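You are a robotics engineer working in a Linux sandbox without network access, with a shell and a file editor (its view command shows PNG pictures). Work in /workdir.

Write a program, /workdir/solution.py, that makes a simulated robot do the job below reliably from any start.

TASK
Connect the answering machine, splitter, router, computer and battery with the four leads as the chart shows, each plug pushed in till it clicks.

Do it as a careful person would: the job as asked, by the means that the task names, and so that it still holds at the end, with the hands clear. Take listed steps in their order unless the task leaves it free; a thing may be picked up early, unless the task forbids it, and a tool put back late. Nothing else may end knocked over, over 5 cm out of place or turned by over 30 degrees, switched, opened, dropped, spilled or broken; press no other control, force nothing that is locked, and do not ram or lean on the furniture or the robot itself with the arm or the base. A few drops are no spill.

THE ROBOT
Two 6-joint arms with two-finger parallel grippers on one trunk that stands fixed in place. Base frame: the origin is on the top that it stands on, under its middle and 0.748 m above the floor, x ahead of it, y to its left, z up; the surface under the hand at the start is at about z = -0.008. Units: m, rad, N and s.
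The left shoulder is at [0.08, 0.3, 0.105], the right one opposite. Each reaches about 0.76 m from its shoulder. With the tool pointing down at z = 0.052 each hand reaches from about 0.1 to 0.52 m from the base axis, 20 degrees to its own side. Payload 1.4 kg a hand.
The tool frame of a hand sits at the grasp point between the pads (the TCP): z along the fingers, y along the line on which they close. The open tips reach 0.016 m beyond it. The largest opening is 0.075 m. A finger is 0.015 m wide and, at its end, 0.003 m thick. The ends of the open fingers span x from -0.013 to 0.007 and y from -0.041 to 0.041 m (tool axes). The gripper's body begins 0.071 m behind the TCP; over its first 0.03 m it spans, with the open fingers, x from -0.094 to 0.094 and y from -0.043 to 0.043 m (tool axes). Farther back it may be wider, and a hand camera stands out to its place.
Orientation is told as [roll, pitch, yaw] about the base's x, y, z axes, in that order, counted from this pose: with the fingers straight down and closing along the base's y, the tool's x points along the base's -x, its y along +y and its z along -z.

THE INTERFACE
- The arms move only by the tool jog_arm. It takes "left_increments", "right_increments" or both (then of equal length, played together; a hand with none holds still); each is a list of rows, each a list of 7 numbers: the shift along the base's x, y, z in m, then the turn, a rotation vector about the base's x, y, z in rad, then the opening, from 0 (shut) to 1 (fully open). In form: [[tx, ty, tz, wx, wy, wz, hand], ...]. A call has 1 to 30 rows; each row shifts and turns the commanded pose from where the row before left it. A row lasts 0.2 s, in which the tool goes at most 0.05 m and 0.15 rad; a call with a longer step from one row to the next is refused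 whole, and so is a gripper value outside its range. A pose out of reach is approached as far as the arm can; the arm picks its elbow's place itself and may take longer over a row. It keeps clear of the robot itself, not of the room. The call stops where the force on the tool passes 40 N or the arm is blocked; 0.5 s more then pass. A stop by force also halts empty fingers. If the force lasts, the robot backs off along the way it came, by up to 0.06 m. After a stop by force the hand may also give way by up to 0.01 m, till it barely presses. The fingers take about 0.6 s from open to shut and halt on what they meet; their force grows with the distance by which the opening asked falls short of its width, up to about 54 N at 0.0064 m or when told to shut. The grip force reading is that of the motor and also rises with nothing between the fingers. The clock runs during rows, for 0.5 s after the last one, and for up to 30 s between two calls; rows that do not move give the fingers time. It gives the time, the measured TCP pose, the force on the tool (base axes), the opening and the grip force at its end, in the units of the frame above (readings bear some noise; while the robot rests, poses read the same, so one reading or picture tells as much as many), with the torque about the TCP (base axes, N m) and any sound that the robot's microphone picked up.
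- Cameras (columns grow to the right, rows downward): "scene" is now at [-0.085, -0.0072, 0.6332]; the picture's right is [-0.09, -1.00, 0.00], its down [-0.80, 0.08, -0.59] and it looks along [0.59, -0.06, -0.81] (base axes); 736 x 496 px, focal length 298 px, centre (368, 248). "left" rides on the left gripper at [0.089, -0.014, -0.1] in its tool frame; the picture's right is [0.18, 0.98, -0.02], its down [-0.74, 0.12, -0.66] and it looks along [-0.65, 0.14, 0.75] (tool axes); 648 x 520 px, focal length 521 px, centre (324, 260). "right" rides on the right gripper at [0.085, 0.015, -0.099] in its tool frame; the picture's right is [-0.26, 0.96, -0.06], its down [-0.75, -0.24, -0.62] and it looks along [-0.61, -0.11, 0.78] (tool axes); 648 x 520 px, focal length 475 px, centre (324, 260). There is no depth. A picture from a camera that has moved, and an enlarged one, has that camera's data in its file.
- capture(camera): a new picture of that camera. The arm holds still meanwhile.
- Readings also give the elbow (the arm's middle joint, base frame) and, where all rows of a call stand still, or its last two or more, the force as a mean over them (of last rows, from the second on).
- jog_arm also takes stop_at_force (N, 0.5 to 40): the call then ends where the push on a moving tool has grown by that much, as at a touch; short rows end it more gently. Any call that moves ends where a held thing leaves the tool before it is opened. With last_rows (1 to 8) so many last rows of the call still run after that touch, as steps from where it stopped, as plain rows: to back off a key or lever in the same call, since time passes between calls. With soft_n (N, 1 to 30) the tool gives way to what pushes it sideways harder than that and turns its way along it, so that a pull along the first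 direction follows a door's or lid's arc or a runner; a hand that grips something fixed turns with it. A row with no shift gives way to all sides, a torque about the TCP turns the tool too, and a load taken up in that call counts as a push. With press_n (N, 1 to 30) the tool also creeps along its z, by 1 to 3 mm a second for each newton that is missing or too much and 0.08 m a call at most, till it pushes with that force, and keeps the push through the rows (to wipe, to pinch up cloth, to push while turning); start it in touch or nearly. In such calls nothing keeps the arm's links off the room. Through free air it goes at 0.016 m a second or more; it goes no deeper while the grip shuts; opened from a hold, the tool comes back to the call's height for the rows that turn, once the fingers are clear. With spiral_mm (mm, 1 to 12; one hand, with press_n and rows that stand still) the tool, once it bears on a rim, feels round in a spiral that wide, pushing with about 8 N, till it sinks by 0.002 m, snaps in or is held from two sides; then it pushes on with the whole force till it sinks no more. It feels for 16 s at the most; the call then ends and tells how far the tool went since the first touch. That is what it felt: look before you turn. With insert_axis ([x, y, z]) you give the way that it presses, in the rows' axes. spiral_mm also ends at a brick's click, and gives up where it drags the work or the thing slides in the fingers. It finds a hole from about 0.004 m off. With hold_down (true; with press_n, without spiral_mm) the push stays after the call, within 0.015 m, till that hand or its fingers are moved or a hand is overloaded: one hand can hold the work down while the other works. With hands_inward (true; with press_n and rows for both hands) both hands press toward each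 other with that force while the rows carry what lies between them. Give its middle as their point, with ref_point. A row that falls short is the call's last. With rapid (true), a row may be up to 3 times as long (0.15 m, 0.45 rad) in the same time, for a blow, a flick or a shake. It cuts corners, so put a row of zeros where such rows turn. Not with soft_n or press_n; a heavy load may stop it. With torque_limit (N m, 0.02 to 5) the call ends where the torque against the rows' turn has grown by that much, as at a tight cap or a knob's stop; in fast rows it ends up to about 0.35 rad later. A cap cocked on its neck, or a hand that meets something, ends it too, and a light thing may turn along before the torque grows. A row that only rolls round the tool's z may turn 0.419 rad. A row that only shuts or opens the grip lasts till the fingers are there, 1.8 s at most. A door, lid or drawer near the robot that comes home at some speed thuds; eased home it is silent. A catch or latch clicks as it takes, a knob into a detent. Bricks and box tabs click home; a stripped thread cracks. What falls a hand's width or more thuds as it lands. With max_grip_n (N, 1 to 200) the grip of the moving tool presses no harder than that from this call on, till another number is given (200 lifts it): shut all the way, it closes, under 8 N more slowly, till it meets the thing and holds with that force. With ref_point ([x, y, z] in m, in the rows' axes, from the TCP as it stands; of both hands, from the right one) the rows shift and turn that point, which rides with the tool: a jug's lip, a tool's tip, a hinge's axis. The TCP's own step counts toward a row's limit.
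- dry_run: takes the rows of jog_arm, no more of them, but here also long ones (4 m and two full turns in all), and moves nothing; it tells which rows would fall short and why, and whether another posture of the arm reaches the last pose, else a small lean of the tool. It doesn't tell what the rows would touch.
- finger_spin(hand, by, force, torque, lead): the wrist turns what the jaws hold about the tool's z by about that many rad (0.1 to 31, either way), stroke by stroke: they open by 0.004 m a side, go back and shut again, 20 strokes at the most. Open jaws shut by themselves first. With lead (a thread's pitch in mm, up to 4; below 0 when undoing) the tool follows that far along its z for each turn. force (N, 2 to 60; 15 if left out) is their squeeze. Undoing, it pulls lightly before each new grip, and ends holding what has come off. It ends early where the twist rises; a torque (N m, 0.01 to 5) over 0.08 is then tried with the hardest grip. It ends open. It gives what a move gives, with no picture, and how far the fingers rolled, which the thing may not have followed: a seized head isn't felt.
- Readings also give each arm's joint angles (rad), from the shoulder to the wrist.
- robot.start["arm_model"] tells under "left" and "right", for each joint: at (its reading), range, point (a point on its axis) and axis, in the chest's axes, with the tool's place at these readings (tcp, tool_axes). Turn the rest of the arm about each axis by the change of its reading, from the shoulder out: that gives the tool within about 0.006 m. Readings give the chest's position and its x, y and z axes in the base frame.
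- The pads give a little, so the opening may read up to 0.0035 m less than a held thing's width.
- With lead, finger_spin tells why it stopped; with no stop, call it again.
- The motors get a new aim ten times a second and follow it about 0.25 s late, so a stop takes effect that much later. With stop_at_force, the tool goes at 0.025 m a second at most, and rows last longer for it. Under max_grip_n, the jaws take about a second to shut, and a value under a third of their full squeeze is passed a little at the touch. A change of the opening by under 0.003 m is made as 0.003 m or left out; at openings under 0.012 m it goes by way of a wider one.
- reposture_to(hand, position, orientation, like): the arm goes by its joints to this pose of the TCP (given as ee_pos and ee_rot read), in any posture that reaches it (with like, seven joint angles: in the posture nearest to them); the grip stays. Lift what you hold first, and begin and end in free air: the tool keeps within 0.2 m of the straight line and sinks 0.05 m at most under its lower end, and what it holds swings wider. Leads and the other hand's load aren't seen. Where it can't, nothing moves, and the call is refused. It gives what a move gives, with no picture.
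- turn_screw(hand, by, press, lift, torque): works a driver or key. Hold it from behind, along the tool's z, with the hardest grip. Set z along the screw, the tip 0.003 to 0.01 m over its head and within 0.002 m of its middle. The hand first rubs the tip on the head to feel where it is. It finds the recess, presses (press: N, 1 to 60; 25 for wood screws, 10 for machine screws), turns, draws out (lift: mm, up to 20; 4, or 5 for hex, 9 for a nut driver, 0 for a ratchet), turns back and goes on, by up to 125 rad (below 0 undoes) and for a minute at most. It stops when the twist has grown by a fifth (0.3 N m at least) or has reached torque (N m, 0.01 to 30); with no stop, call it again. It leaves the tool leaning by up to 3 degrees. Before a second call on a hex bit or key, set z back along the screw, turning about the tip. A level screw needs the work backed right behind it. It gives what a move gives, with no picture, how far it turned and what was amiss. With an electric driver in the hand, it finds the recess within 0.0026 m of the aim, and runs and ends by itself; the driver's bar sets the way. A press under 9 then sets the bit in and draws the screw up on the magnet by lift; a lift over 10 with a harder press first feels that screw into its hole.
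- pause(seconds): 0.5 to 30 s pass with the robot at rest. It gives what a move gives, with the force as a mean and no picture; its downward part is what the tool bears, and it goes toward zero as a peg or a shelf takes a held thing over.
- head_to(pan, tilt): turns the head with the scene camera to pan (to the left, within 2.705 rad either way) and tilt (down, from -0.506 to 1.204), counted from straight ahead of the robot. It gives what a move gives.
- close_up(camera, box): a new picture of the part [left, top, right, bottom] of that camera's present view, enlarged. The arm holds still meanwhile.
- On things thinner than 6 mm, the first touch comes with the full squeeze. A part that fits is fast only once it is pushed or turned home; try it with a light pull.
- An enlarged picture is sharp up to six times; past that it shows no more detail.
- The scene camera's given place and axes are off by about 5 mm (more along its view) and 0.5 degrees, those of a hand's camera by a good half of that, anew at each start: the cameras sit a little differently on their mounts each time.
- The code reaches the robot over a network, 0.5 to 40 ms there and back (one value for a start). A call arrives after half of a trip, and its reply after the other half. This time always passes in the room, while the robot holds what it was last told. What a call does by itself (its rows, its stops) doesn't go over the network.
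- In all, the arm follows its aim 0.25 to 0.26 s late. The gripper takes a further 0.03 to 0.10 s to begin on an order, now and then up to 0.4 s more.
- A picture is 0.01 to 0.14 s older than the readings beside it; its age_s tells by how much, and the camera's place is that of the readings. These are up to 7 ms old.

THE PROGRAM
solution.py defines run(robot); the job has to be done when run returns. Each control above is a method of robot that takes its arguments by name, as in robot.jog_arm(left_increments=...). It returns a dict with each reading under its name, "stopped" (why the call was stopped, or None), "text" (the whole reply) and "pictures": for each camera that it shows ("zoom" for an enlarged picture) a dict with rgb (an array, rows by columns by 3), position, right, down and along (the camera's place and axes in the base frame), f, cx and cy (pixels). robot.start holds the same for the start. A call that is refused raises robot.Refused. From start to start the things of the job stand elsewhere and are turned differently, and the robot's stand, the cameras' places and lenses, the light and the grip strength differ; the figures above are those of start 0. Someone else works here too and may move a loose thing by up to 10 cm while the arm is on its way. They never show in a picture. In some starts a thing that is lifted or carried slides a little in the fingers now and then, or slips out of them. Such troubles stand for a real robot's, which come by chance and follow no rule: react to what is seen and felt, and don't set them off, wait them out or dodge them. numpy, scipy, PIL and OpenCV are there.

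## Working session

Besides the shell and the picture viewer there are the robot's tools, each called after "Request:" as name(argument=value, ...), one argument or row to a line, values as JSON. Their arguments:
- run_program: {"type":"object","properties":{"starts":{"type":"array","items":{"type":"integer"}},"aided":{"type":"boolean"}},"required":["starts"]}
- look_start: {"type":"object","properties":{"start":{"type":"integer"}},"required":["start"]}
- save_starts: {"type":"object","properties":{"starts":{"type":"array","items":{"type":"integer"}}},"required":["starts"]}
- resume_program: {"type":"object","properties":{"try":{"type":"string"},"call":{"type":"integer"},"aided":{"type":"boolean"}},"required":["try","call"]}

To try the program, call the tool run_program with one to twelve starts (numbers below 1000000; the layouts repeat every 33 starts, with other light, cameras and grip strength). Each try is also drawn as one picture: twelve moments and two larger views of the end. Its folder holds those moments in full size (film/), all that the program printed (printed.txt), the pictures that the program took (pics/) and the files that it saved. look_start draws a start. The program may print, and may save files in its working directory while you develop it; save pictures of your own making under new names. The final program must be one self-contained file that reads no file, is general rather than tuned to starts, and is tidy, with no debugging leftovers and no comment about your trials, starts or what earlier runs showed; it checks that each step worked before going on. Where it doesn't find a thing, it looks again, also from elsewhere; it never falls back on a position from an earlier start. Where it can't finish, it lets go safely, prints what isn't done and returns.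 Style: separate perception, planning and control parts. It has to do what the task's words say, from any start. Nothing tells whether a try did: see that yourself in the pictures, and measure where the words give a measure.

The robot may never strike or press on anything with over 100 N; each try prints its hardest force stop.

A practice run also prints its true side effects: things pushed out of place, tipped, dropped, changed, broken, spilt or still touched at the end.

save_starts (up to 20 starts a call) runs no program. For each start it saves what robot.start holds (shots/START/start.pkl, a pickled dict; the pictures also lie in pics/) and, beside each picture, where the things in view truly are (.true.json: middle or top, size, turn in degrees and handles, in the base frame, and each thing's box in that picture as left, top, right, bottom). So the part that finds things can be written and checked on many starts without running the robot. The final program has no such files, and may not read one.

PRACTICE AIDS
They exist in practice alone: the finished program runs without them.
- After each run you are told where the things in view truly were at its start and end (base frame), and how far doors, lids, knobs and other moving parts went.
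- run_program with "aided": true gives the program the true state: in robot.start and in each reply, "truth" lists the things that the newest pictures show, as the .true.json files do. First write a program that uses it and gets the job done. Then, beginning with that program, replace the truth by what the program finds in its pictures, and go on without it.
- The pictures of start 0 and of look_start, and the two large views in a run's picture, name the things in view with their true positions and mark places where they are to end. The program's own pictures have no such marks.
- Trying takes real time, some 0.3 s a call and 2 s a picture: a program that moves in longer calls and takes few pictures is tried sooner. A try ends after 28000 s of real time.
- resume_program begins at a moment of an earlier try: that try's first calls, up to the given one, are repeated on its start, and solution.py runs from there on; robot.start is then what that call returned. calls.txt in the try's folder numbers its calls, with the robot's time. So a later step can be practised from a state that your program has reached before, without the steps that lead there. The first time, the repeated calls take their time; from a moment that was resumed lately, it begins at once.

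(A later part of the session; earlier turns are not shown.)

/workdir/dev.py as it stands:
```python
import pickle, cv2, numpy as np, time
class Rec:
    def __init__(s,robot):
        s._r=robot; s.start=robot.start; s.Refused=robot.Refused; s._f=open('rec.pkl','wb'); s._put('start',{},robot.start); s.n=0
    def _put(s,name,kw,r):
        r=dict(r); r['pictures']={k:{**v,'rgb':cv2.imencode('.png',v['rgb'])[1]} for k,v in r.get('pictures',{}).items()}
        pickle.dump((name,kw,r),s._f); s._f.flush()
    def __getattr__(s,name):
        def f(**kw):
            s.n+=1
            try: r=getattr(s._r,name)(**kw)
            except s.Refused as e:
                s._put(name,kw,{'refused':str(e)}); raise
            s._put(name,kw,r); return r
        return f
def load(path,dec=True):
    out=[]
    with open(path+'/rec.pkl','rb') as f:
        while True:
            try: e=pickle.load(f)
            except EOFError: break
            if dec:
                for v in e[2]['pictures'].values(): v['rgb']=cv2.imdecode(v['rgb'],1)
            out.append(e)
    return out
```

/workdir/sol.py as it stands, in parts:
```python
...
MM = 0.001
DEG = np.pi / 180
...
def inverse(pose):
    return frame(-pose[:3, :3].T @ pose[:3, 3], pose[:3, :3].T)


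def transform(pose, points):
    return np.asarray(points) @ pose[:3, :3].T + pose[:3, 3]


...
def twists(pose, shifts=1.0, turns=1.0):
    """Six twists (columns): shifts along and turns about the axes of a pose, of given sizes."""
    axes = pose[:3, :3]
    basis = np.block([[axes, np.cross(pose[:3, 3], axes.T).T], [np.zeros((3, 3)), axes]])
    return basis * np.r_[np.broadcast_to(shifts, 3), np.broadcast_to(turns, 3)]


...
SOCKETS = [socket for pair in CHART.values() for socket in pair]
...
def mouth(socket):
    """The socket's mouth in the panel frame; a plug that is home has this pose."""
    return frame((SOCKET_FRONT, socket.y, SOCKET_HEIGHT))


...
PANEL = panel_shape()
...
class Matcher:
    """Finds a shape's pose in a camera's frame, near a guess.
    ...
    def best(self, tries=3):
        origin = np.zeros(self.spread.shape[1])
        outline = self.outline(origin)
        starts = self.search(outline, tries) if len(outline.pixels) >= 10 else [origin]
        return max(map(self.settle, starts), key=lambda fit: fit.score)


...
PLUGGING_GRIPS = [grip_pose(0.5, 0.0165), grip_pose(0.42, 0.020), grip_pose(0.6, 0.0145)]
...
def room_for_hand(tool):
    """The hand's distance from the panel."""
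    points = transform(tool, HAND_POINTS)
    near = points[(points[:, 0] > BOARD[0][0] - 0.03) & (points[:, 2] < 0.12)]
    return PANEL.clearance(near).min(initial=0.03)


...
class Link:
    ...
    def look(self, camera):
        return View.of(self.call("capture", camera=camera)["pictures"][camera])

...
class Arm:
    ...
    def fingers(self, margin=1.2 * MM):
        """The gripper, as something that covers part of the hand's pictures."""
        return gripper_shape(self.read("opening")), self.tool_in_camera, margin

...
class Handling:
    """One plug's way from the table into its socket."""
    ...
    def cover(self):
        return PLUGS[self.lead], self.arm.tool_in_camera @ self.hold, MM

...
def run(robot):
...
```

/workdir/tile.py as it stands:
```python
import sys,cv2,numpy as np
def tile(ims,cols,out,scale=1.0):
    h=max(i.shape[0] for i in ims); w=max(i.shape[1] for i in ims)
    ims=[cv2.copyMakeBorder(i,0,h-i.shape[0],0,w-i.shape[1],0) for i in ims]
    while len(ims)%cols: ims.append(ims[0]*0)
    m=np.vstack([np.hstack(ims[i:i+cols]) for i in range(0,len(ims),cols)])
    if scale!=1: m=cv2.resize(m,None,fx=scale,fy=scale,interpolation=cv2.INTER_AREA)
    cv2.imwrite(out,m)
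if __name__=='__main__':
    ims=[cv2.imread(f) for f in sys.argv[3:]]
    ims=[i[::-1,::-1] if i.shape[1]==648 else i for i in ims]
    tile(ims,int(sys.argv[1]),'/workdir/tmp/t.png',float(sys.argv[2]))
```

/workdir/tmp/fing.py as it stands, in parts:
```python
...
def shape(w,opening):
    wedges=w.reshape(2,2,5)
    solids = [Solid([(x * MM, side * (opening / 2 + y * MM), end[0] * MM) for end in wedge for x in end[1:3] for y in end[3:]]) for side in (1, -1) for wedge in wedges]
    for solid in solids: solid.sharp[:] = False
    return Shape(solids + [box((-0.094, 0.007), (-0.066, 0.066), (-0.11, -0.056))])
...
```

```bash
cd /workdir && awk '/STEP#436/,/STEP#545/' runs/013_start0/log.txt | sed -E 's/ +/ /g' | cut -c1-170 | sed -n 14,125p
```

```text
 fit#448 plug sup 0.77 n 198 off [-0.3 -0.4 0.6 -0.2 0.1 -0.2]
 hold [-0.6 -0.3 0.4] [-0.3 0.3 -0.2] at [-127.7 -142.3 -17.4] [-0.4 0.4 -1.1]
 #450 443.5 r d[105.4 140.2 17.7] [ -45.3 -277.6 58.9] [ 0.5 -29.1 -0.1] F [ 0.5 0.2 -0.4] op 11.9 
 #451 444.2 r d[0. 0. 0.] [ -45.5 -277.1 59.1] [ 0.5 -29.1 -0. ] F [ 0. 0.4 -0.1] op 11.9 
 fit#452 panel sup 0.72 n 846 off [-0.4 0.5 -0.6 -0.3 -0.5 0.4]
 fit#453 plug sup 0.80 n 200 off [-0.5 0.1 0.3 -0.1 0.1 -0.1]
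 hold [-1.4 -0.2 0.6] [-0.4 0.6 -0.3] at [-12.4 -0.6 3.1] [ 0.3 -0. -0.2]
 #454 445.8 r d[ 9.3 1.3 -3. ] [ -36.4 -275.8 55.7] [ 0.7 -29. -0.3] F [-1.1 0.3 0. ] op 11.9 
 #455 446.7 r d[ 0.4 -0.1 0.6] [ -35.4 -276.5 56.4] [ 0.2 -29.3 0.2] F [-0.8 -0.3 0.4] op 11.9 
 #456 447.6 r d[-0.5 0.4 0. ] [ -35.5 -275.6 56.5] [ 0.2 -29.3 0.3] F [0.2 0. 0.1] op 11.9 
 #457 448.5 r d[-0.4 -0.4 -0.1] [ -35. -275.8 56.5] [ 0.2 -29.4 0.4] F [1.1 0. 0.5] op 11.9 
 #458 449.5 r d[-0.8 -0.3 -0.1] [ -35.9 -276.4 55.6] [ 0.2 -29.1 -0. ] F [0.8 0.9 0.4] op 11.9 
 #459 450.4 r d[-0.1 0.2 0.6] [ -36.4 -276.7 55.5] [ 0.7 -29. -0.1] F [ 3.5 0.7 -0.1] op 11.9 
 fit#460 panel sup 0.70 n 823 off [-0.3 1.1 -0.4 0.1 -0.1 -0.3]
 fit#461 plug sup 0.79 n 201 off [-0.1 0.1 0.1 0. -0. 0.1]
 hold [-1.5 -0.2 0.6] [-0.4 0.6 -0.2] at [-3.5 0.1 -0.8] [0.2 0.2 0.1]
 #462 451.7 r d[ 0.4 -0. 0.5] [ -36.4 -275. 56.8] [ 0.4 -29.2 0.1] F [ 0.2 -0.1 -0.1] op 11.9 
 #463 452.7 r d[ 0.4 -0.7 -0.3] [ -36.1 -275.9 56.5] [ 0.4 -29.2 0.1] F [ 1.1 0.6 -0.8] op 11.9 
 fit#464 panel sup 0.72 n 828 off [ 0.4 -0.4 -0.6 -0.5 -0.1 0.4]
 fit#465 plug sup 0.78 n 201 off [-0. 0. -0. 0. 0. 0.]
 hold [-1.5 -0.2 0.6] [-0.3 0.7 -0.2] at [-3.6 -0.1 0.1] [0.2 0.1 0.1]
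 #466 454.4 r d[12.5 0.9 0.1] [ -32.5 -276.8 56.1] [ 0.6 -28. 0.1] F [-4.4 0. 1.5] op 11.9 
 #467 456.4 r d[47.9 6.4 26.9] [ -30.7 -276.7 57. ] [ 0.4 -28. -0. ] F [-9.9 -1.2 1.5] op 11.9 
 fit#468 panel sup 0.76 n 825 off [-0.9 -0.2 0.2 0.1 -0.5 0.3]
 gap 8.9
 #469 458.6 r d[-47.9 -6.4 -26.9] [ -32.1 -276.6 56.2] [ 0.3 -27.6 0.4] F [-1.8 0.3 2.3] op 11.9 
PUSH black False
 #470 459.7 r d[-12.6 -0.3 -0.2] [ -34.7 -275.3 55.7] [ 0.9 -31.1 -0.3] F [ 4.5 -0.1 -0.5] op 11.9 
 #471 460.5 r d[0. 0. 0.] [ -34.6 -275.4 55.5] [ 0.9 -31.1 -0.3] F [-0.1 -0.1 -0.2] op 11.9 
 fit#472 panel sup 0.71 n 834 off [-0.5 -1.1 0.1 0.1 -0.5 0.4]
 fit#473 plug sup 0.76 n 201 off [ 0. -0. 0. 0.1 -0. 0. ]
 hold [-1.5 -0.2 0.7] [-0.3 0.5 -0.2] at [-1. -0.3 0. ] [ 0.5 -2.1 -0.2]
 #474 462.1 r d[10. 0.7 0.1] [ -32.9 -277.4 54.6] [ 0.5 -30.2 -0.4] F [-2.6 0.2 -0.2] op 11.9 
 #475 464.0 r d[47. 6.3 28.2] [ -30.6 -277.4 55.9] [ 0.4 -30.3 -0.5] F [-10.5 -1.5 0.1] op 11.9 
 fit#476 panel sup 0.70 n 827 off [-1.1 -0.7 0.3 0.1 -0.4 0.3]
 gap 8.7
 #477 466.2 r d[-47. -6.3 -28.2] [ -32.1 -276.2 55.5] [ 0.4 -29.6 -0.4] F [-1. -0.4 1.3] op 11.9 
PUSH black False
 #478 467.4 r d[-12.8 -0.7 1. ] [ -38.3 -275.6 56.3] [ 0.5 -30.4 -0.2] F [ 1.4 0.4 -0.3] op 11.9 
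 #479 468.1 r d[0. 0. 0.] [ -38.3 -275.6 56.2] [ 0.5 -30.4 -0.2] F [1.3 0.5 0.7] op 11.9 
 fit#480 panel sup 0.67 n 834 off [-0.2 -0.2 -0.2 -0. -0.1 0.2]
 fit#481 plug sup 0.78 n 200 off [ 0. -0. -0. -0.3 0. -0. ]
 hold [-1.4 -0.2 0.6] [-0.6 0.6 -0.2] at [-5. 0.2 0.3] [-0. -1.1 -0.2]
 #482 469.5 r d[ 1.7 -0. 1.2] [ -38.4 -275.9 58.2] [ 0.5 -29.7 -0.3] F [-1.1 0.7 -0.6] op 11.9 
 #483 470.4 r d[ 1.9 0.1 -0.4] [ -35.5 -275.3 57.8] [ 0.4 -29.3 0.1] F [-1.3 0.1 -0.5] op 11.9 
 #484 471.4 r d[-0.4 -0.4 -0.3] [ -34.8 -275.7 58.1] [ 0.8 -29.4 -0.2] F [ 0.2 0.2 -0.1] op 11.9 
 #485 472.3 r d[-1. -0.2 -0.4] [ -36.3 -275.6 57. ] [ 0.7 -29. -0. ] F [0.3 0.5 0. ] op 11.9 
 #486 473.2 r d[ 0.3 -0.2 0.3] [ -36.3 -275.6 57. ] [ 0.7 -29. 0. ] F [-0.3 0.4 -0.9] op 11.9 
 #487 474.1 r d[ 0.3 -0.2 0.3] [ -36.7 -275.6 56.6] [ 0.6 -29.1 0. ] F [ 0.9 -0.2 -0.2] op 11.9 
 fit#488 panel sup 0.72 n 839 off [-0.2 0.5 -0.2 -0.3 -0.1 -0.2]
 fit#489 plug sup 0.77 n 202 off [-0.1 0.1 0.1 0. 0. 0. ]
 hold [-1.6 -0.1 0.7] [-0.5 0.6 -0.2] at [-3.8 0.9 0.3] [0.1 0.1 0.2]
 #490 475.5 r d[ 0.7 -0.6 0.5] [ -36.7 -276.6 57.6] [ 0.6 -29.3 -0.2] F [ 0. 0. -0.8] op 11.9 
 #491 476.4 r d[ 0.7 0.5 -0.2] [ -36.7 -276.3 57.6] [ 0.6 -29.3 -0.2] F [-0.3 0. -0.8] op 11.9 
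 fit#492 panel sup 0.72 n 826 off [ 0.2 0.1 0.4 0.1 0.4 -0. ]
 fit#493 plug sup 0.78 n 201 off [ 0. 0. -0. 0.2 0. 0.1]
 hold [-1.6 -0.1 0.6] [-0.4 0.7 -0.1] at [-3.9 -0.2 0.9] [ 0.1 0.1 -0. ]
 #494 478.2 r d[12.8 0.9 0.1] [ -31.7 -276.7 56.2] [ 0.4 -27.5 -0. ] F [-3.8 -1. 1.3] op 11.9 
 #495 480.1 r d[47.8 6.4 26.8] [ -30. -276.6 57.3] [ 0.3 -27.3 -0.1] F [-11.6 -2.4 1.4] op 11.9 
 fit#496 panel sup 0.77 n 822 off [-1. -0.4 0.4 0.2 -0.3 0.2]
 gap 8.7
 #497 482.4 r d[-47.8 -6.4 -26.8] [ -31.3 -277.1 56.6] [ 0.4 -26.9 0.2] F [-1.2 1.1 1.8] op 11.9 
PUSH black False
 #498 483.7 r d[-13.4 0.1 -0.8] [ -33.8 -275.3 55.4] [ 0.8 -31.3 -0.2] F [-1.6 -0.1 -1.5] op 11.9 
 #499 484.5 r d[0. 0. 0.] [ -33.8 -275.8 55.4] [ 0.8 -31.3 -0.2] F [ 1.2 -1.4 0.2] op 11.9 
 fit#500 panel sup 0.69 n 837 off [-0.5 -0.2 -0.6 -0.1 -0.5 0.4]
 fit#501 plug sup 0.78 n 202 off [ 0.4 0.4 -0.1 -0.9 -0.2 0.8]
 hold [-1. 0.2 0.6] [-1.3 0.2 0.6] at [0.1 0.5 0.3] [-0.5 -2.7 0.7]
 #502 485.9 r d[-2.3 -0.3 0.3] [ -37.1 -276.9 58.3] [ 1. -30. -1.2] F [-1. 0.1 -0.2] op 11.9 
 #503 486.8 r d[ 0.4 0.6 -1.9] [ -36.3 -276.3 56.2] [ 1. -29.1 -0.9] F [3. 0.4 0.8] op 11.9 
 #504 487.7 r d[-0.2 0.2 -0.5] [ -36.7 -276.8 55.8] [ 1.3 -28.7 -1.5] F [-0.6 0.3 -0.9] op 11.9 
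 #505 488.6 r d[ 0.2 0.5 -0.2] [ -35.9 -276.1 55.8] [ 1.6 -28.8 -1.5] F [0. 0.1 0.3] op 11.9 
 fit#506 panel sup 0.74 n 825 off [ 0.4 1.3 -0.2 -0.3 -0.1 -0.4]
 fit#507 plug sup 0.77 n 196 off [ 0.3 -0.7 -0.3 0. 0. -1. ]
 hold [-0.6 -0.4 0.3] [-1.3 0.3 -0.3] at [-2.4 0.4 -1.1] [ 0.1 0. -0.9]
 #508 490.2 r d[11.4 0.8 0.1] [ -33.3 -275.7 53.9] [ 1.3 -26.9 -1.3] F [-2.5 -1.8 2.2] op 11.9 
 #509 492.1 r d[48.3 6.2 26.8] [ -31.7 -276.1 54.7] [ 1.6 -27.1 -1.1] F [-11.1 -2.2 0.8] op 11.9 
 fit#510 panel sup 0.78 n 800 off [-1. -0.1 0.2 0.1 -0.4 0.1]
 gap 9.4
 #511 494.4 r d[-48.3 -6.2 -26.8] [ -33.7 -275.4 54. ] [ 1.6 -26.7 -1. ] F [0.4 0.1 2.5] op 11.9 
PUSH black False
 #512 495.5 r d[-11.9 -1.5 2.3] [ -37.2 -275.5 57.4] [ 1.7 -30.3 -1. ] F [ 2.6 0.9 -0.1] op 11.9 
 #513 496.3 r d[0. 0. 0.] [ -37.2 -275.5 57.2] [ 1.7 -30.3 -1. ] F [ 1. 0.7 -0.3] op 11.9 
 fit#514 panel sup 0.71 n 837 off [-0.4 -1. -0.3 0.1 -0.1 0.4]
 fit#515 plug sup 0.79 n 198 off [-0.3 0.8 0.3 -0. -0. 1. ]
 hold [-1. 0.2 0.6] [-1.3 0.2 0.6] at [-3.4 0.1 1.5] [ 0.2 -1.5 0.3]
 #516 497.6 r d[ 0.4 0.8 -0.4] [ -38.5 -275.8 58. ] [ 1.7 -29.7 -1. ] F [-1.2 -0.7 -0.7] op 11.9 
 #517 498.6 r d[ 1.6 0.6 -0.9] [ -36.6 -275.5 56.2] [ 1.7 -28.8 -1.5] F [-1.6 -0.7 0.7] op 11.9 
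 #518 499.5 r d[0.1 0.3 0.3] [ -36. -274.8 57.2] [ 1.2 -28.7 -1.1] F [-0.7 -0.6 -1.1] op 11.9 
 #519 500.4 r d[-0.3 -0.2 -0.5] [ -35.6 -274.8 56.8] [ 1.7 -28.8 -1.3] F [1.1 0.6 0.6] op 11.9 
 fit#520 panel sup 0.73 n 846 off [ 0. 1.2 -0. -0.1 -0.2 -0.3]
 fit#521 plug sup 0.78 n 204 off [-0.4 -0.4 0.2 0.6 0.1 -0.8]
 hold [-1.6 -0.1 0.7] [-0.6 0.5 -0.1] at [-2.9 1.9 0.3] [ 0.8 0.2 -0.5]
 #522 501.8 r d[-0. -0.8 -0.3] [ -36. -274.2 56.8] [ 1. -29. -0.6] F [ 0.8 -0.1 0.1] op 11.9 
 #523 502.7 r d[ 0.2 -0.6 -0.3] [ -36.6 -275.3 54.7] [ 0.5 -28.9 -0.3] F [ 0. -0.3 0.1] op 11.9 
 #524 503.6 r d[0.6 0.2 1.3] [ -35.8 -275.2 56. ] [ 0.5 -29. -0.3] F [-1.3 -0.8 -0.9] op 11.9 
 #525 504.6 r d[-0. 0.1 0.3] [ -35.7 -274.8 55.8] [ 0.7 -29.3 0.1] F [-1.4 0. -0.6] op 11.9 
 #526 505.5 r d[-0.1 -0.3 0.5] [ -35.9 -275.2 56.1] [ 0.7 -29.1 0. ] F [ 0.2 0.4 -0.2] op 11.9 
 fit#527 panel sup 0.71 n 833 off [-0.2 0. -0.2 -0.2 -0.1 -0.1]
 fit#528 plug sup 0.78 n 202 off [ 0. -0. -0. 0.2 0. -0. ]
 hold [-1.6 -0.1 0.7] [-0.4 0.5 -0.1] at [-3.1 0.9 -0.2] [0.3 0. 0.3]
 #529 507.3 r d[12. 0.9 0.1] [ -32.1 -276. 56.7] [ 0.9 -27.4 -0.2] F [-2.6 -1.4 1.4] op 11.9 
 #530 509.2 r d[48. 6.4 26.8] [ -28.2 -276.9 57.9] [ 0.7 -28.3 -0.2] F [-9.3 -1.6 0.3] op 11.9 
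 fit#531 panel sup 0.76 n 817 off [-1. -0.3 0.3 0.1 -0.4 0.1]
 gap 6.6
 #532 511.3 r d[31.4 3.6 25. ] [ -26.2 -276.6 58.3] [ 0.9 -28.7 -0.4] F [-12.6 -0.5 0. ] op 11.9 
 #533 512.8 r d[22.9 2.2 23.1] [ -24.7 -276.6 58.7] [ 0.5 -29.1 -0.3] F [-17.1 -2.9 -0.4] op 11.9 
 #534 514.3 r d[20.5 1.6 25.7] [ -19.8 -276.4 58.7] [ 0.9 -30.1 -0.8] F [-15. 0. 1.] op 11.9 {'heard': 'snap'}
 #535 518.0 r d[-122.8 -13.8 -100.6] [ -24.7 -274.7 56.7] [ 0.5 -28.9 -0.2] F [ 0.1 -1.7 -1.2] op 11.9 
PUSH black True
 fit#536 panel sup 0.75 n 823 off [ 0.1 0.6 0.1 -0.1 0.1 -0.2]
 gap 0.9
```

```bash
cd /workdir && d=runs/013_start0/dbg && python3 tile.py 3 1.5 $d/0493_plug.jpg $d/0501_plug.jpg $d/0507_plug.jpg && python3 - <<'E'
import dev,cv2,numpy as np
R=dev.load('runs/013_start0',dec=False)
ims=[cv2.imdecode(R[n][2]['pictures']['zoom']['rgb'],1)[::-1,::-1,::-1] for n in (493,501)]
a=cv2.imread('tmp/t.png'); b=np.hstack(ims); a=cv2.resize(a,(b.shape[1],a.shape[0]*b.shape[1]//a.shape[1]))
cv2.imwrite('tmp/t.png',np.vstack([a,b]))
E
```

```text
(no output)
```

View /workdir/tmp/t.png

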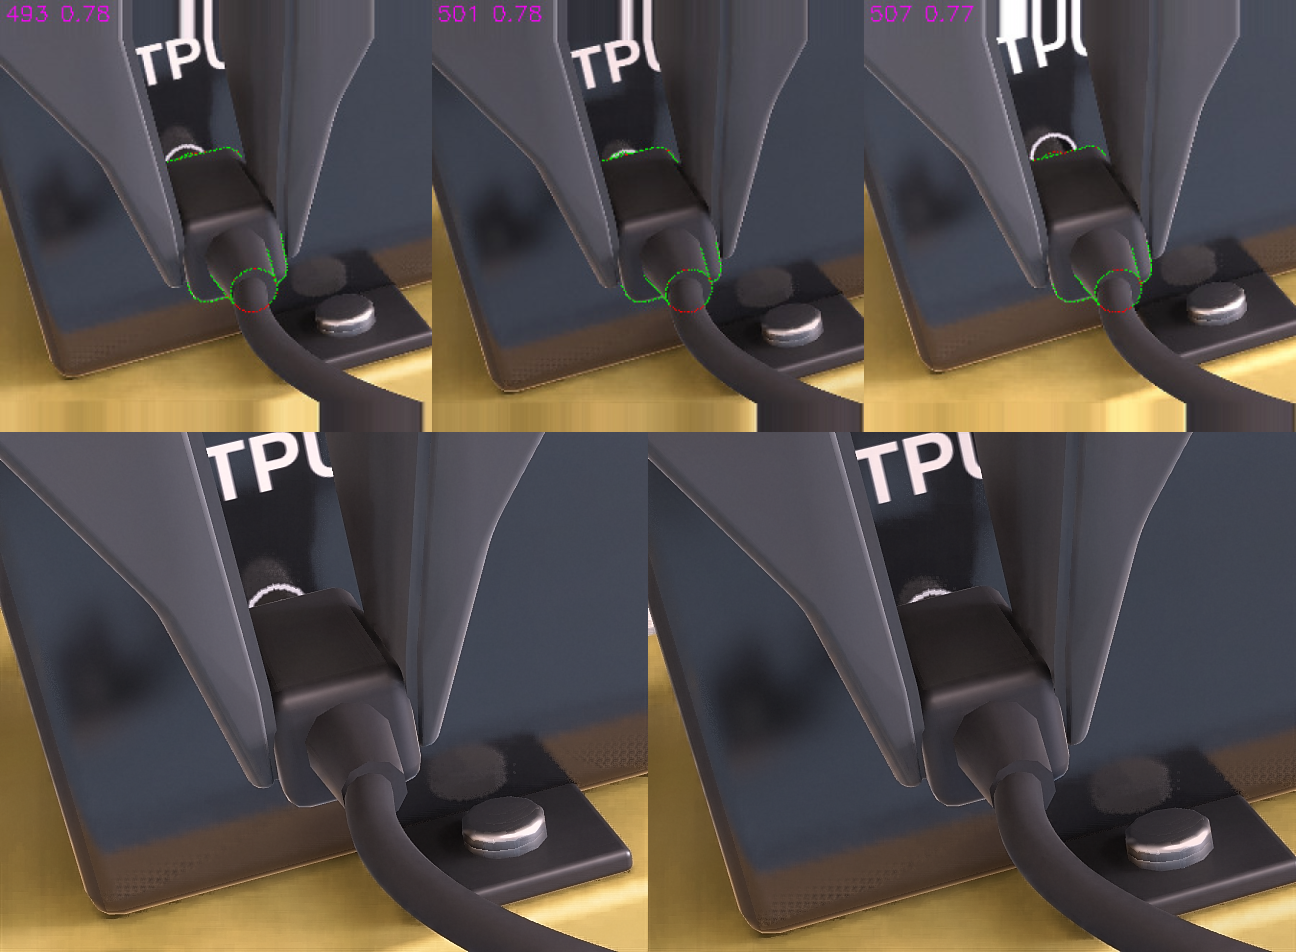

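```bash
cd /workdir && cat >> dev.py <<'E'
class Replay:
    """plays recorded replies back, whatever is asked"""
    class Refused(Exception): pass
    def __init__(s,path,stop=None):
        s.R=load(path,dec=False); s.n=0; s.start=s._get(0); s.stop=stop or len(s.R)-1
    def _get(s,n):
        r=dict(s.R[n][2]); r['pictures']={k:{**v,'rgb':cv2.imdecode(v['rgb'],1)} for k,v in r['pictures'].items()}
        return r
    def __getattr__(s,name):
        def f(**kw):
            s.n+=1
            if s.n>s.stop: raise SystemExit('end')
            if s.R[s.n][0]!=name: raise SystemExit(f'diverged at {s.n}: {name} vs {s.R[s.n][0]}')
            if 'refused' in s.R[s.n][2]: raise s.Refused(s.R[s.n][2]['refused'])
            return s._get(s.n)
        return f
E
cat > tmp/rp.py <<'E'
import sys; sys.path.insert(0,'/workdir')
import dev,sol,numpy as np
from sol import *
np.set_printoptions(precision=2,suppress=True)
r=dev.Replay('runs/013_start0')
def gap(self):
    arm = self.arm
    fit = Matcher(arm.link.look(arm.hand), PANEL, arm.to_camera, twists(arm.tool_in_camera, 2 * MM, DEG), [arm.fingers(), self.cover()]).best()
    P=inverse(mouth(self.socket))@inverse(fit.pose) @ arm.tool_in_camera @ self.hold
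    Q=inverse(mouth(self.socket))@arm.pose @ self.hold
    t=(self.socket.kind.length,0,0)
    print(r.n,self.lead,self.socket.label,'tip seen',transform(P,t)*1000,'read',transform(Q,t)*1000,'ang',Rotation.from_matrix(P[:3,:3]).as_euler('xyz',degrees=True))
    return -P[0,3]
Handling.gap=gap
sol.run(r)
E
python3 tmp/rp.py; awk '/STEP#241/,/STEP#353/' runs/013_start0/log.txt | sed -E 's/ +/ /g' | cut -c1-190 | grep -B4 -A8 ' gap' | grep -v fit | head -60
```

```text
56 grey MODEM tip seen [ 6.14 -0.14  0.05] read [8.61 1.59 0.52] ang [ 0.01  0.84 -0.48]
60 grey MODEM tip seen [11.2  -0.17  0.08] read [11.22  0.4   0.13] ang [-0.24 -0.01  0.05]
100 white PHONE tip seen [ 5.72 -0.46  0.48] read [8.11 1.05 1.03] ang [ 0.23  0.66 -0.25]
103 white PHONE tip seen [ 9.95 -0.45  0.52] read [10.04  0.38  0.11] ang [ 0.11  0.27 -0.07]
148 white LINE tip seen [ 5.58 -0.23  0.62] read [ 7.38 -0.57  1.38] ang [-0.16  0.81 -0.04]
151 white LINE tip seen [ 9.6  -0.15  0.6 ] read [ 9.32 -0.67  0.06] ang [-0.24  0.44  0.16]
227 yellow LAN tip seen [ 3.94  0.14 -0.75] read [ 6.09 -0.39 -0.31] ang [-0.46  0.99  0.02]
231 yellow LAN tip seen [ 9.94  0.12 -0.52] read [ 9.63  0.46 -1.05] ang [0.13 0.31 0.07]
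279 yellow LAN tip seen [ 4.42 -0.16  1.33] read [7.47 2.4  1.62] ang [ 0.25  0.74 -0.28]
306 yellow LAN tip seen [7.72 0.02 0.26] read [9.96 1.32 1.84] ang [-0.09 -1.3   0.84]
337 yellow LAN tip seen [ 4.01 -0.14  1.37] read [7.42 3.26 1.97] ang [ 0.25  0.82 -0.67]
343 yellow LAN tip seen [10.66  0.12  1.2 ] read [11.6   1.51  1.36] ang [-0.05 -0.07 -0.06]
399 grey DSL tip seen [-0.99 -1.43 -5.66] read [ 2.38  1.58 -4.82] ang [-0.04  1.98 -0.35]
424 grey DSL tip seen [6.37 0.   0.12] read [8.9  2.09 0.57] ang [-0.24  0.5  -0.2 ]
427 grey DSL tip seen [11.03  0.12  0.15] read [10.97  0.49 -0.04] ang [-0.42 -0.21  0.17]
468 black OUTPUT tip seen [ 0.09 -0.07 -0.97] read [ 1.98 -0.7  -0.28] ang [-0.03  1.76  0.29]
476 black OUTPUT tip seen [ 0.27 -0.16 -0.73] read [ 2.49 -1.65  0.01] ang [ 0.07 -0.7  -0.14]
496 black OUTPUT tip seen [ 0.27  0.36 -0.79] read [ 2.49 -0.6  -0.31] ang [-0.01  2.32  0.3 ]
510 black OUTPUT tip seen [-0.4  -0.02 -4.06] read [ 1.69 -0.39 -3.29] ang [ 0.11  2.25 -0.43]
531 black OUTPUT tip seen [ 2.35 -0.07  0.23] read [ 4.42 -0.86  0.93] ang [0.32 1.24 0.19]
536 black OUTPUT tip seen [ 8.12 -0.08  0.29] read [8.   1.24 0.06] ang [ 0.07  0.24 -0.28]
598 black POWER tip seen [ 2.54 -0.12  0.36] read [ 5.22 -0.51  1.06] ang [-0.77  0.91  0.75]
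602 black POWER tip seen [ 8.38 -0.11  0.39] read [7.83 0.47 0.8 ] ang [-0.04 -0.27  0.23]
All four leads are plugged in.
 hold [ 2.3 0.2 -0.7] [ 0.2 -0.1 -0. ] at [-3. 0.2 0.4] [ 0.1 -0. 0.1]
 #277 270.4 l d[14.2 1.1 0.2] [-36.5 -10.7 60. ] [ 0. -27.4 -0.4] F [-3.5 1. 0. ] op 11.9 
 #278 272.2 l d[38.3 -0.7 20.1] [-31. -10.1 60. ] [ 0.2 -28.1 0.2] F [-8.5 0.3 0.3] op 11.9 
 gap 6.6
 #280 274.1 l d[25.8 1.8 17.2] [-29.3 -9.2 60.6] [ 0.5 -28.3 0.5] F [-11.7 -2.2 1.5] op 11.9 
 #281 275.6 l d[19.5 2.9 15.3] [-27.9 -8.7 60.7] [ 0.6 -28.5 0.7] F [-15.5 -0.3 -0.7] op 11.9 
 #282 277.2 l d[18.3 4.2 16.4] [-26. -8.1 60.9] [ 0.6 -28.8 1.1] F [-19.7 0.5 -0.1] op 11.9 
 #283 278.7 l d[16.9 5.5 17.4] [-23.4 -7.4 61.1] [ 0.5 -29.3 1.5] F [-21.6 -1.4 0.7] op 11.9 
 #284 280.2 l d[19. 8.7 22.8] [-21.5 -6.3 61.4] [ 0.4 -29.8 1.9] F [-28.1 -0.3 -1.3] op 11.9 
 #285 284.1 l d[-137.8 -22.4 -109.2] [-29.4 -11.7 59.6] [ 0. -28.4 0.8] F [ 1. -1.1 0. ] op 11.9 
PUSH yellow False
 #286 285.5 l d[-21.4 -2.3 -1.7] [-32.7 -14.4 58.5] [ -1. -31. 1.2] F [ 4.4 -1.4 -1.8] op 11.9 
--
 #303 296.5 l d[ 6.6 0. -0.4] [-32. -13.1 56.5] [ -0.2 -32.8 1. ] F [ 7.6 0.5 -5.5] op 11.9 
 #304 297.6 l d[3.9 0.3 0. ] [-31.6 -13.4 57.5] [ -0.2 -32.3 0.7] F [ 8.6 -0.9 -4.6] op 11.9 
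 #305 299.4 l d[36. -0.1 20.8] [-29.1 -11.8 58.4] [ 0. -32.9 1.2] F [ 1.4 -0.2 -6.5] op 11.9 
 gap 3.3
 #307 301.3 l d[24.2 2.2 17.3] [-26.8 -9.5 59.1] [ -0.1 -33.1 1.8] F [-1.1 -2.6 -6. ] op 11.9 
 #308 302.6 l d[18.2 3.1 15.1] [-25.6 -8.8 59.6] [ -0.4 -33.4 2.4] F [-4. -2.8 -7.9] op 11.9 
 #309 303.9 l d[17. 4.4 16. ] [-24.7 -8. 59.9] [ -0.4 -33.4 2.6] F [-9.3 -2.5 -9.6] op 11.9 
 #310 305.3 l d[15.8 5.6 16.8] [-23.9 -7.6 60.5] [ -0.5 -33.7 3.2] F [-12.7 0.3 -10.7] op 11.9 
 #311 306.8 l d[17.7 8.7 21.9] [-21.4 -6.4 61.6] [ -1.2 -34.2 4. ] F [-12.8 -7.4 -10.4] op 11.9 
 #312 310.7 l d[-129. -23.9 -107.9] [-32.4 -14.1 58. ] [ -0.8 -31.9 1.2] F [ 7. 0.8 -6.8] op 11.9 
PUSH yellow False
 #313 312.0 l d[-18.6 0.3 -0.8] [-36.8 -14.9 57.4] [ -0.1 -33.3 1.2] F [11.6 -1.6 -3.5] op 11.9 
--
 #334 328.2 l d[-0.1 0.8 -1.2] [-41.9 -12.6 59.2] [ -0.2 -31.9 0.2] F [-0.4 -0.5 -0.1] op 11.9 
 #335 329.5 l d[14.1 1.1 0.3] [-36.5 -10.3 59.6] [ 0.1 -30.8 -0.7] F [-2.6 1.6 -0.4] op 11.9 
 #336 331.3 l d[36.4 -0.1 20.9] [-31.4 -9.1 60. ] [ 0.3 -31.2 -0.1] F [-10.6 2.4 -1.5] op 11.9 
 gap 7.0
 #338 333.2 l d[24.4 2.2 17.4] [-29.2 -8.5 60.6] [ -0. -31.7 0.5] F [-10.8 -1.7 1.6] op 11.9 
 #339 334.7 l d[18.4 3.2 15.2] [-28. -7.6 60.5] [ 0. -31.8 0.7] F [-15.5 0. -0.7] op 11.9 
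 #340 336.2 l d[17.2 4.4 16.2] [-25.9 -6.6 60.9] [ -0. -32. 1.] F [-18.2 -1. -1.5] op 11.9 
 #341 337.6 l d[15.9 5.7 17. ] [-21.1 -6.3 60.8] [ 0. -32.9 1.6] F [-23.7 -0.2 -2. ] op 11.9 {'heard': 'snap'}
 #342 340.9 l d[-112.3 -15.3 -86.7] [-27.4 -10.9 59.1] [ -0.1 -31.8 0.3] F [-2. 0.6 -2.1] op 11.9 
PUSH yellow True
 gap 0.3
 #344 342.4 l d[0. 0. 0.] [-27.3 -11.7 61. ] [ -0.4 -31.8 0.3] F [-0.9 0.5 0. ] op 20.9 
 #345 343.6 l d[-0.5 0.4 25. ] [-27.1 -11.3 83.3] [ -0.2 -31.7 0.2] F [ 0.3 -0.4 -1.5] op 20.9 
 #346 348.7 l d[-341.9 551.4 42. ] [-326.1 532.3 132.1] [ -0.2 -17.8 87.5] F [ 0. -1.8 -0.1] op 20.9 
 seen#352 [('b', 1.39), ('b', 1.37), ('g', 1.33)]
STEP#353 cpu 37 ('left', 'grey', 'DSL', '[-111. 9.8 6. ] [ 4.9 -0.1 -15.7]', 'grip', [0.5, 0.0])
```

```bash
cd /workdir && awk '/STEP#241/,/STEP#353/' runs/013_start0/log.txt | sed -E 's/ +/ /g' | grep hold; python3 - <<'E'
from sol import *
for g in PLUGGING_GRIPS:
    print([round(room_for_hand(mouth(s)@g)*1000,1) for s in SOCKETS])
import dev
R=dev.load('runs/013_start0',dec=False)
for n in (283,284,341): print(R[n][2]['text'][:900].replace('\n',' | ')); print()
E
```

```text
 hold0 [0.1 0.4 0.5] [-0.5 -0. -0.1] plug [-57.5 -47.1 8.6] [-0.3 0.1 1.1]
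 hold [ 1.9 0.2 -0.5] [-0.6 -0. 0.1] at [-43.5 -35.3 -18. ] [-0.1 0.4 1.1]
 hold [ 2. 0.1 -0.6] [-0.1 -0. -0.1] at [-9.4 -2.2 5.9] [-0.4 -0.5 -0.2]
 hold [ 2.2 0.2 -0.6] [ 0. -0.1 -0. ] at [-2.2 0.4 -1.8] [ 0.1 -0.2 0.2]
 hold [ 2.3 0.2 -0.7] [ 0.2 -0.1 -0. ] at [-3. 0.2 0.4] [ 0.1 -0. 0.1]
 hold [ 1.8 0.2 -1.3] [-0.2 2.2 -0.1] at [ 7.9 -0.3 0.2] [-0.8 -0.3 0.8]
 hold [ 1.9 0.2 -1.4] [-0.2 2.3 -0. ] at [ 7.9 -0.3 -0.1] [-0.7 -1.8 1.2]
 hold [ 1.9 0.2 -1.4] [-0.1 2.4 0. ] at [ 7.8 -0.3 -0.1] [-0.6 -1.9 1.3]
 hold [ 1.9 0.2 -1.5] [-0.1 2.4 -0. ] at [ 7.8 -0.3 -0.2] [-0.6 -2.1 1.3]
 hold [ 1.9 0.1 -1.8] [ 0.4 3.1 -0.1] at [-35.7 -2.1 -5.7] [ 2.4 4.9 -2.7]
 hold [ 2. 0.2 -1.8] [ 0.2 3.1 -0.1] at [-16.3 5.9 5.9] [-0.3 1.4 -0.8]
 hold [ 2. 0.2 -1.8] [ 0.1 3. -0.1] at [-3.7 0.4 -1.4] [0. 0.4 0.2]
 hold [ 2. 0.2 -1.8] [ 0.1 3.1 -0. ] at [-2. 1. 1.2] [ 0.2 -0. 0.4]
[np.float64(5.5), np.float64(5.5), np.float64(5.5), np.float64(5.5), np.float64(5.5), np.float64(5.5), np.float64(5.5), np.float64(2.9)]
[np.float64(6.5), np.float64(6.5), np.float64(6.5), np.float64(6.5), np.float64(6.5), np.float64(6.5), np.float64(6.5), np.float64(3.1)]
[np.float64(7.0), np.float64(7.0), np.float64(7.0), np.float64(7.0), np.float64(7.0), np.float64(7.0), np.float64(7.0), np.float64(5.4)]
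time_s: 278.7 | left_ee_pos: [0.3957, 0.0366, 0.0623] | left_ee_rot: [-0.089, -0.557, 0.208] | left_force: [-21.6, -1.4, 0.7] | left_wrist_torque: [-0.1, 0.28, 0.08] | left_opening: 0.0119 | left_finger_force: 54.6 | left_joint angles: [0.74, 0.342, 0.0, 1.709, 0.67, 1.957, 0.84] | left_elbow: [0.1401, 0.227, 0.354] | right_ee_pos: [0.062, -0.534, 0.1206] | right_ee_rot: [-0.016, -0.246, -1.566] | right_force: [0.0, 1.1, -0.6] | right_wrist_torque: [-0.04, 0.02, 0.02] | right_opening: 0.0209 | right_finger_force: 0.1 | right_joint angles: [-1.552, -0.208, 0.0, 2.014, 1.087, 1.59, 0.014] | right_elbow: [0.0589, -0.2659, 0.3631] | left joints allow a turn about the tool's z of: [2.967, -1.222] | chest position: [-0.0002, 0.0001, 0.1051] | chest axes: [[1.0, 0.0, 0.0], [0.0, 1.0, 0.0], [0.0, 0.0, 1.0]] | head pan, tilt: [-0.045, 1.0]

time_s: 280.2 | left_ee_pos: [0.3975, 0.0378, 0.0627] | left_ee_rot: [-0.091, -0.564, 0.215] | left_force: [-28.1, -0.3, -1.3] | left_wrist_torque: [-0.15, 0.38, 0.09] | left_opening: 0.0119 | left_finger_force: 54.0 | left_joint angles: [0.738, 0.342, 0.0, 1.709, 0.665, 1.962, 0.841] | left_elbow: [0.1401, 0.227, 0.354] | right_ee_pos: [0.062, -0.534, 0.1206] | right_ee_rot: [-0.016, -0.246, -1.566] | right_force: [0.5, 0.6, -0.8] | right_wrist_torque: [0.01, 0.04, 0.01] | right_opening: 0.0209 | right_finger_force: 0.0 | right_joint angles: [-1.552, -0.208, 0.0, 2.014, 1.087, 1.59, 0.014] | right_elbow: [0.0589, -0.2659, 0.3631] | left joints allow a turn about the tool's z of: [2.967, -1.222] | chest position: [-0.0002, 0.0001, 0.1051] | chest axes: [[1.0, 0.0, 0.0], [0.0, 1.0, 0.0], [0.0, 0.0, 1.0]] | head pan, tilt: [-0.045, 1.0]

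time_s: 337.6 | left_ee_pos: [0.3972, 0.0373, 0.0629] | left_ee_rot: [-0.108, -0.618, 0.218] | left_force: [-23.7, -0.2, -2.0] | left_wrist_torque: [0.01, 0.06, 0.09] | left_opening: 0.0119 | left_finger_force: 53.9 | left_joint angles: [0.754, 0.309, 0.0, 1.773, 0.586, 1.997, 0.833] | left_elbow: [0.133, 0.231, 0.3572] | right_ee_pos: [0.062, -0.534, 0.1206] | right_ee_rot: [-0.016, -0.246, -1.566] | right_force: [0.2, 0.1, -1.2] | right_wrist_torque: [-0.02, -0.02, 0.0] | right_opening: 0.0209 | right_finger_force: 0.0 | right_joint angles: [-1.552, -0.208, 0.0, 2.014, 1.087, 1.59, 0.014] | right_elbow: [0.0589, -0.2659, 0.3631] | left joints allow a turn about the tool's z of: [2.967, -1.222] | chest position: [-0.0002, 0.0001, 0.1051] | chest axes: [[1.0, 0.0, 0.0], [0.0, 1.0, 0.0], [0.0, 0.0, 1.0]] | head pan, tilt: [-0.045, 1.0] | heard: snap
```

```bash
cd /workdir && d=runs/013_start0/dbg && python3 tile.py 2 1 $d/0424_panel.jpg $d/0602_panel.jpg
```

```text
(no output)
```

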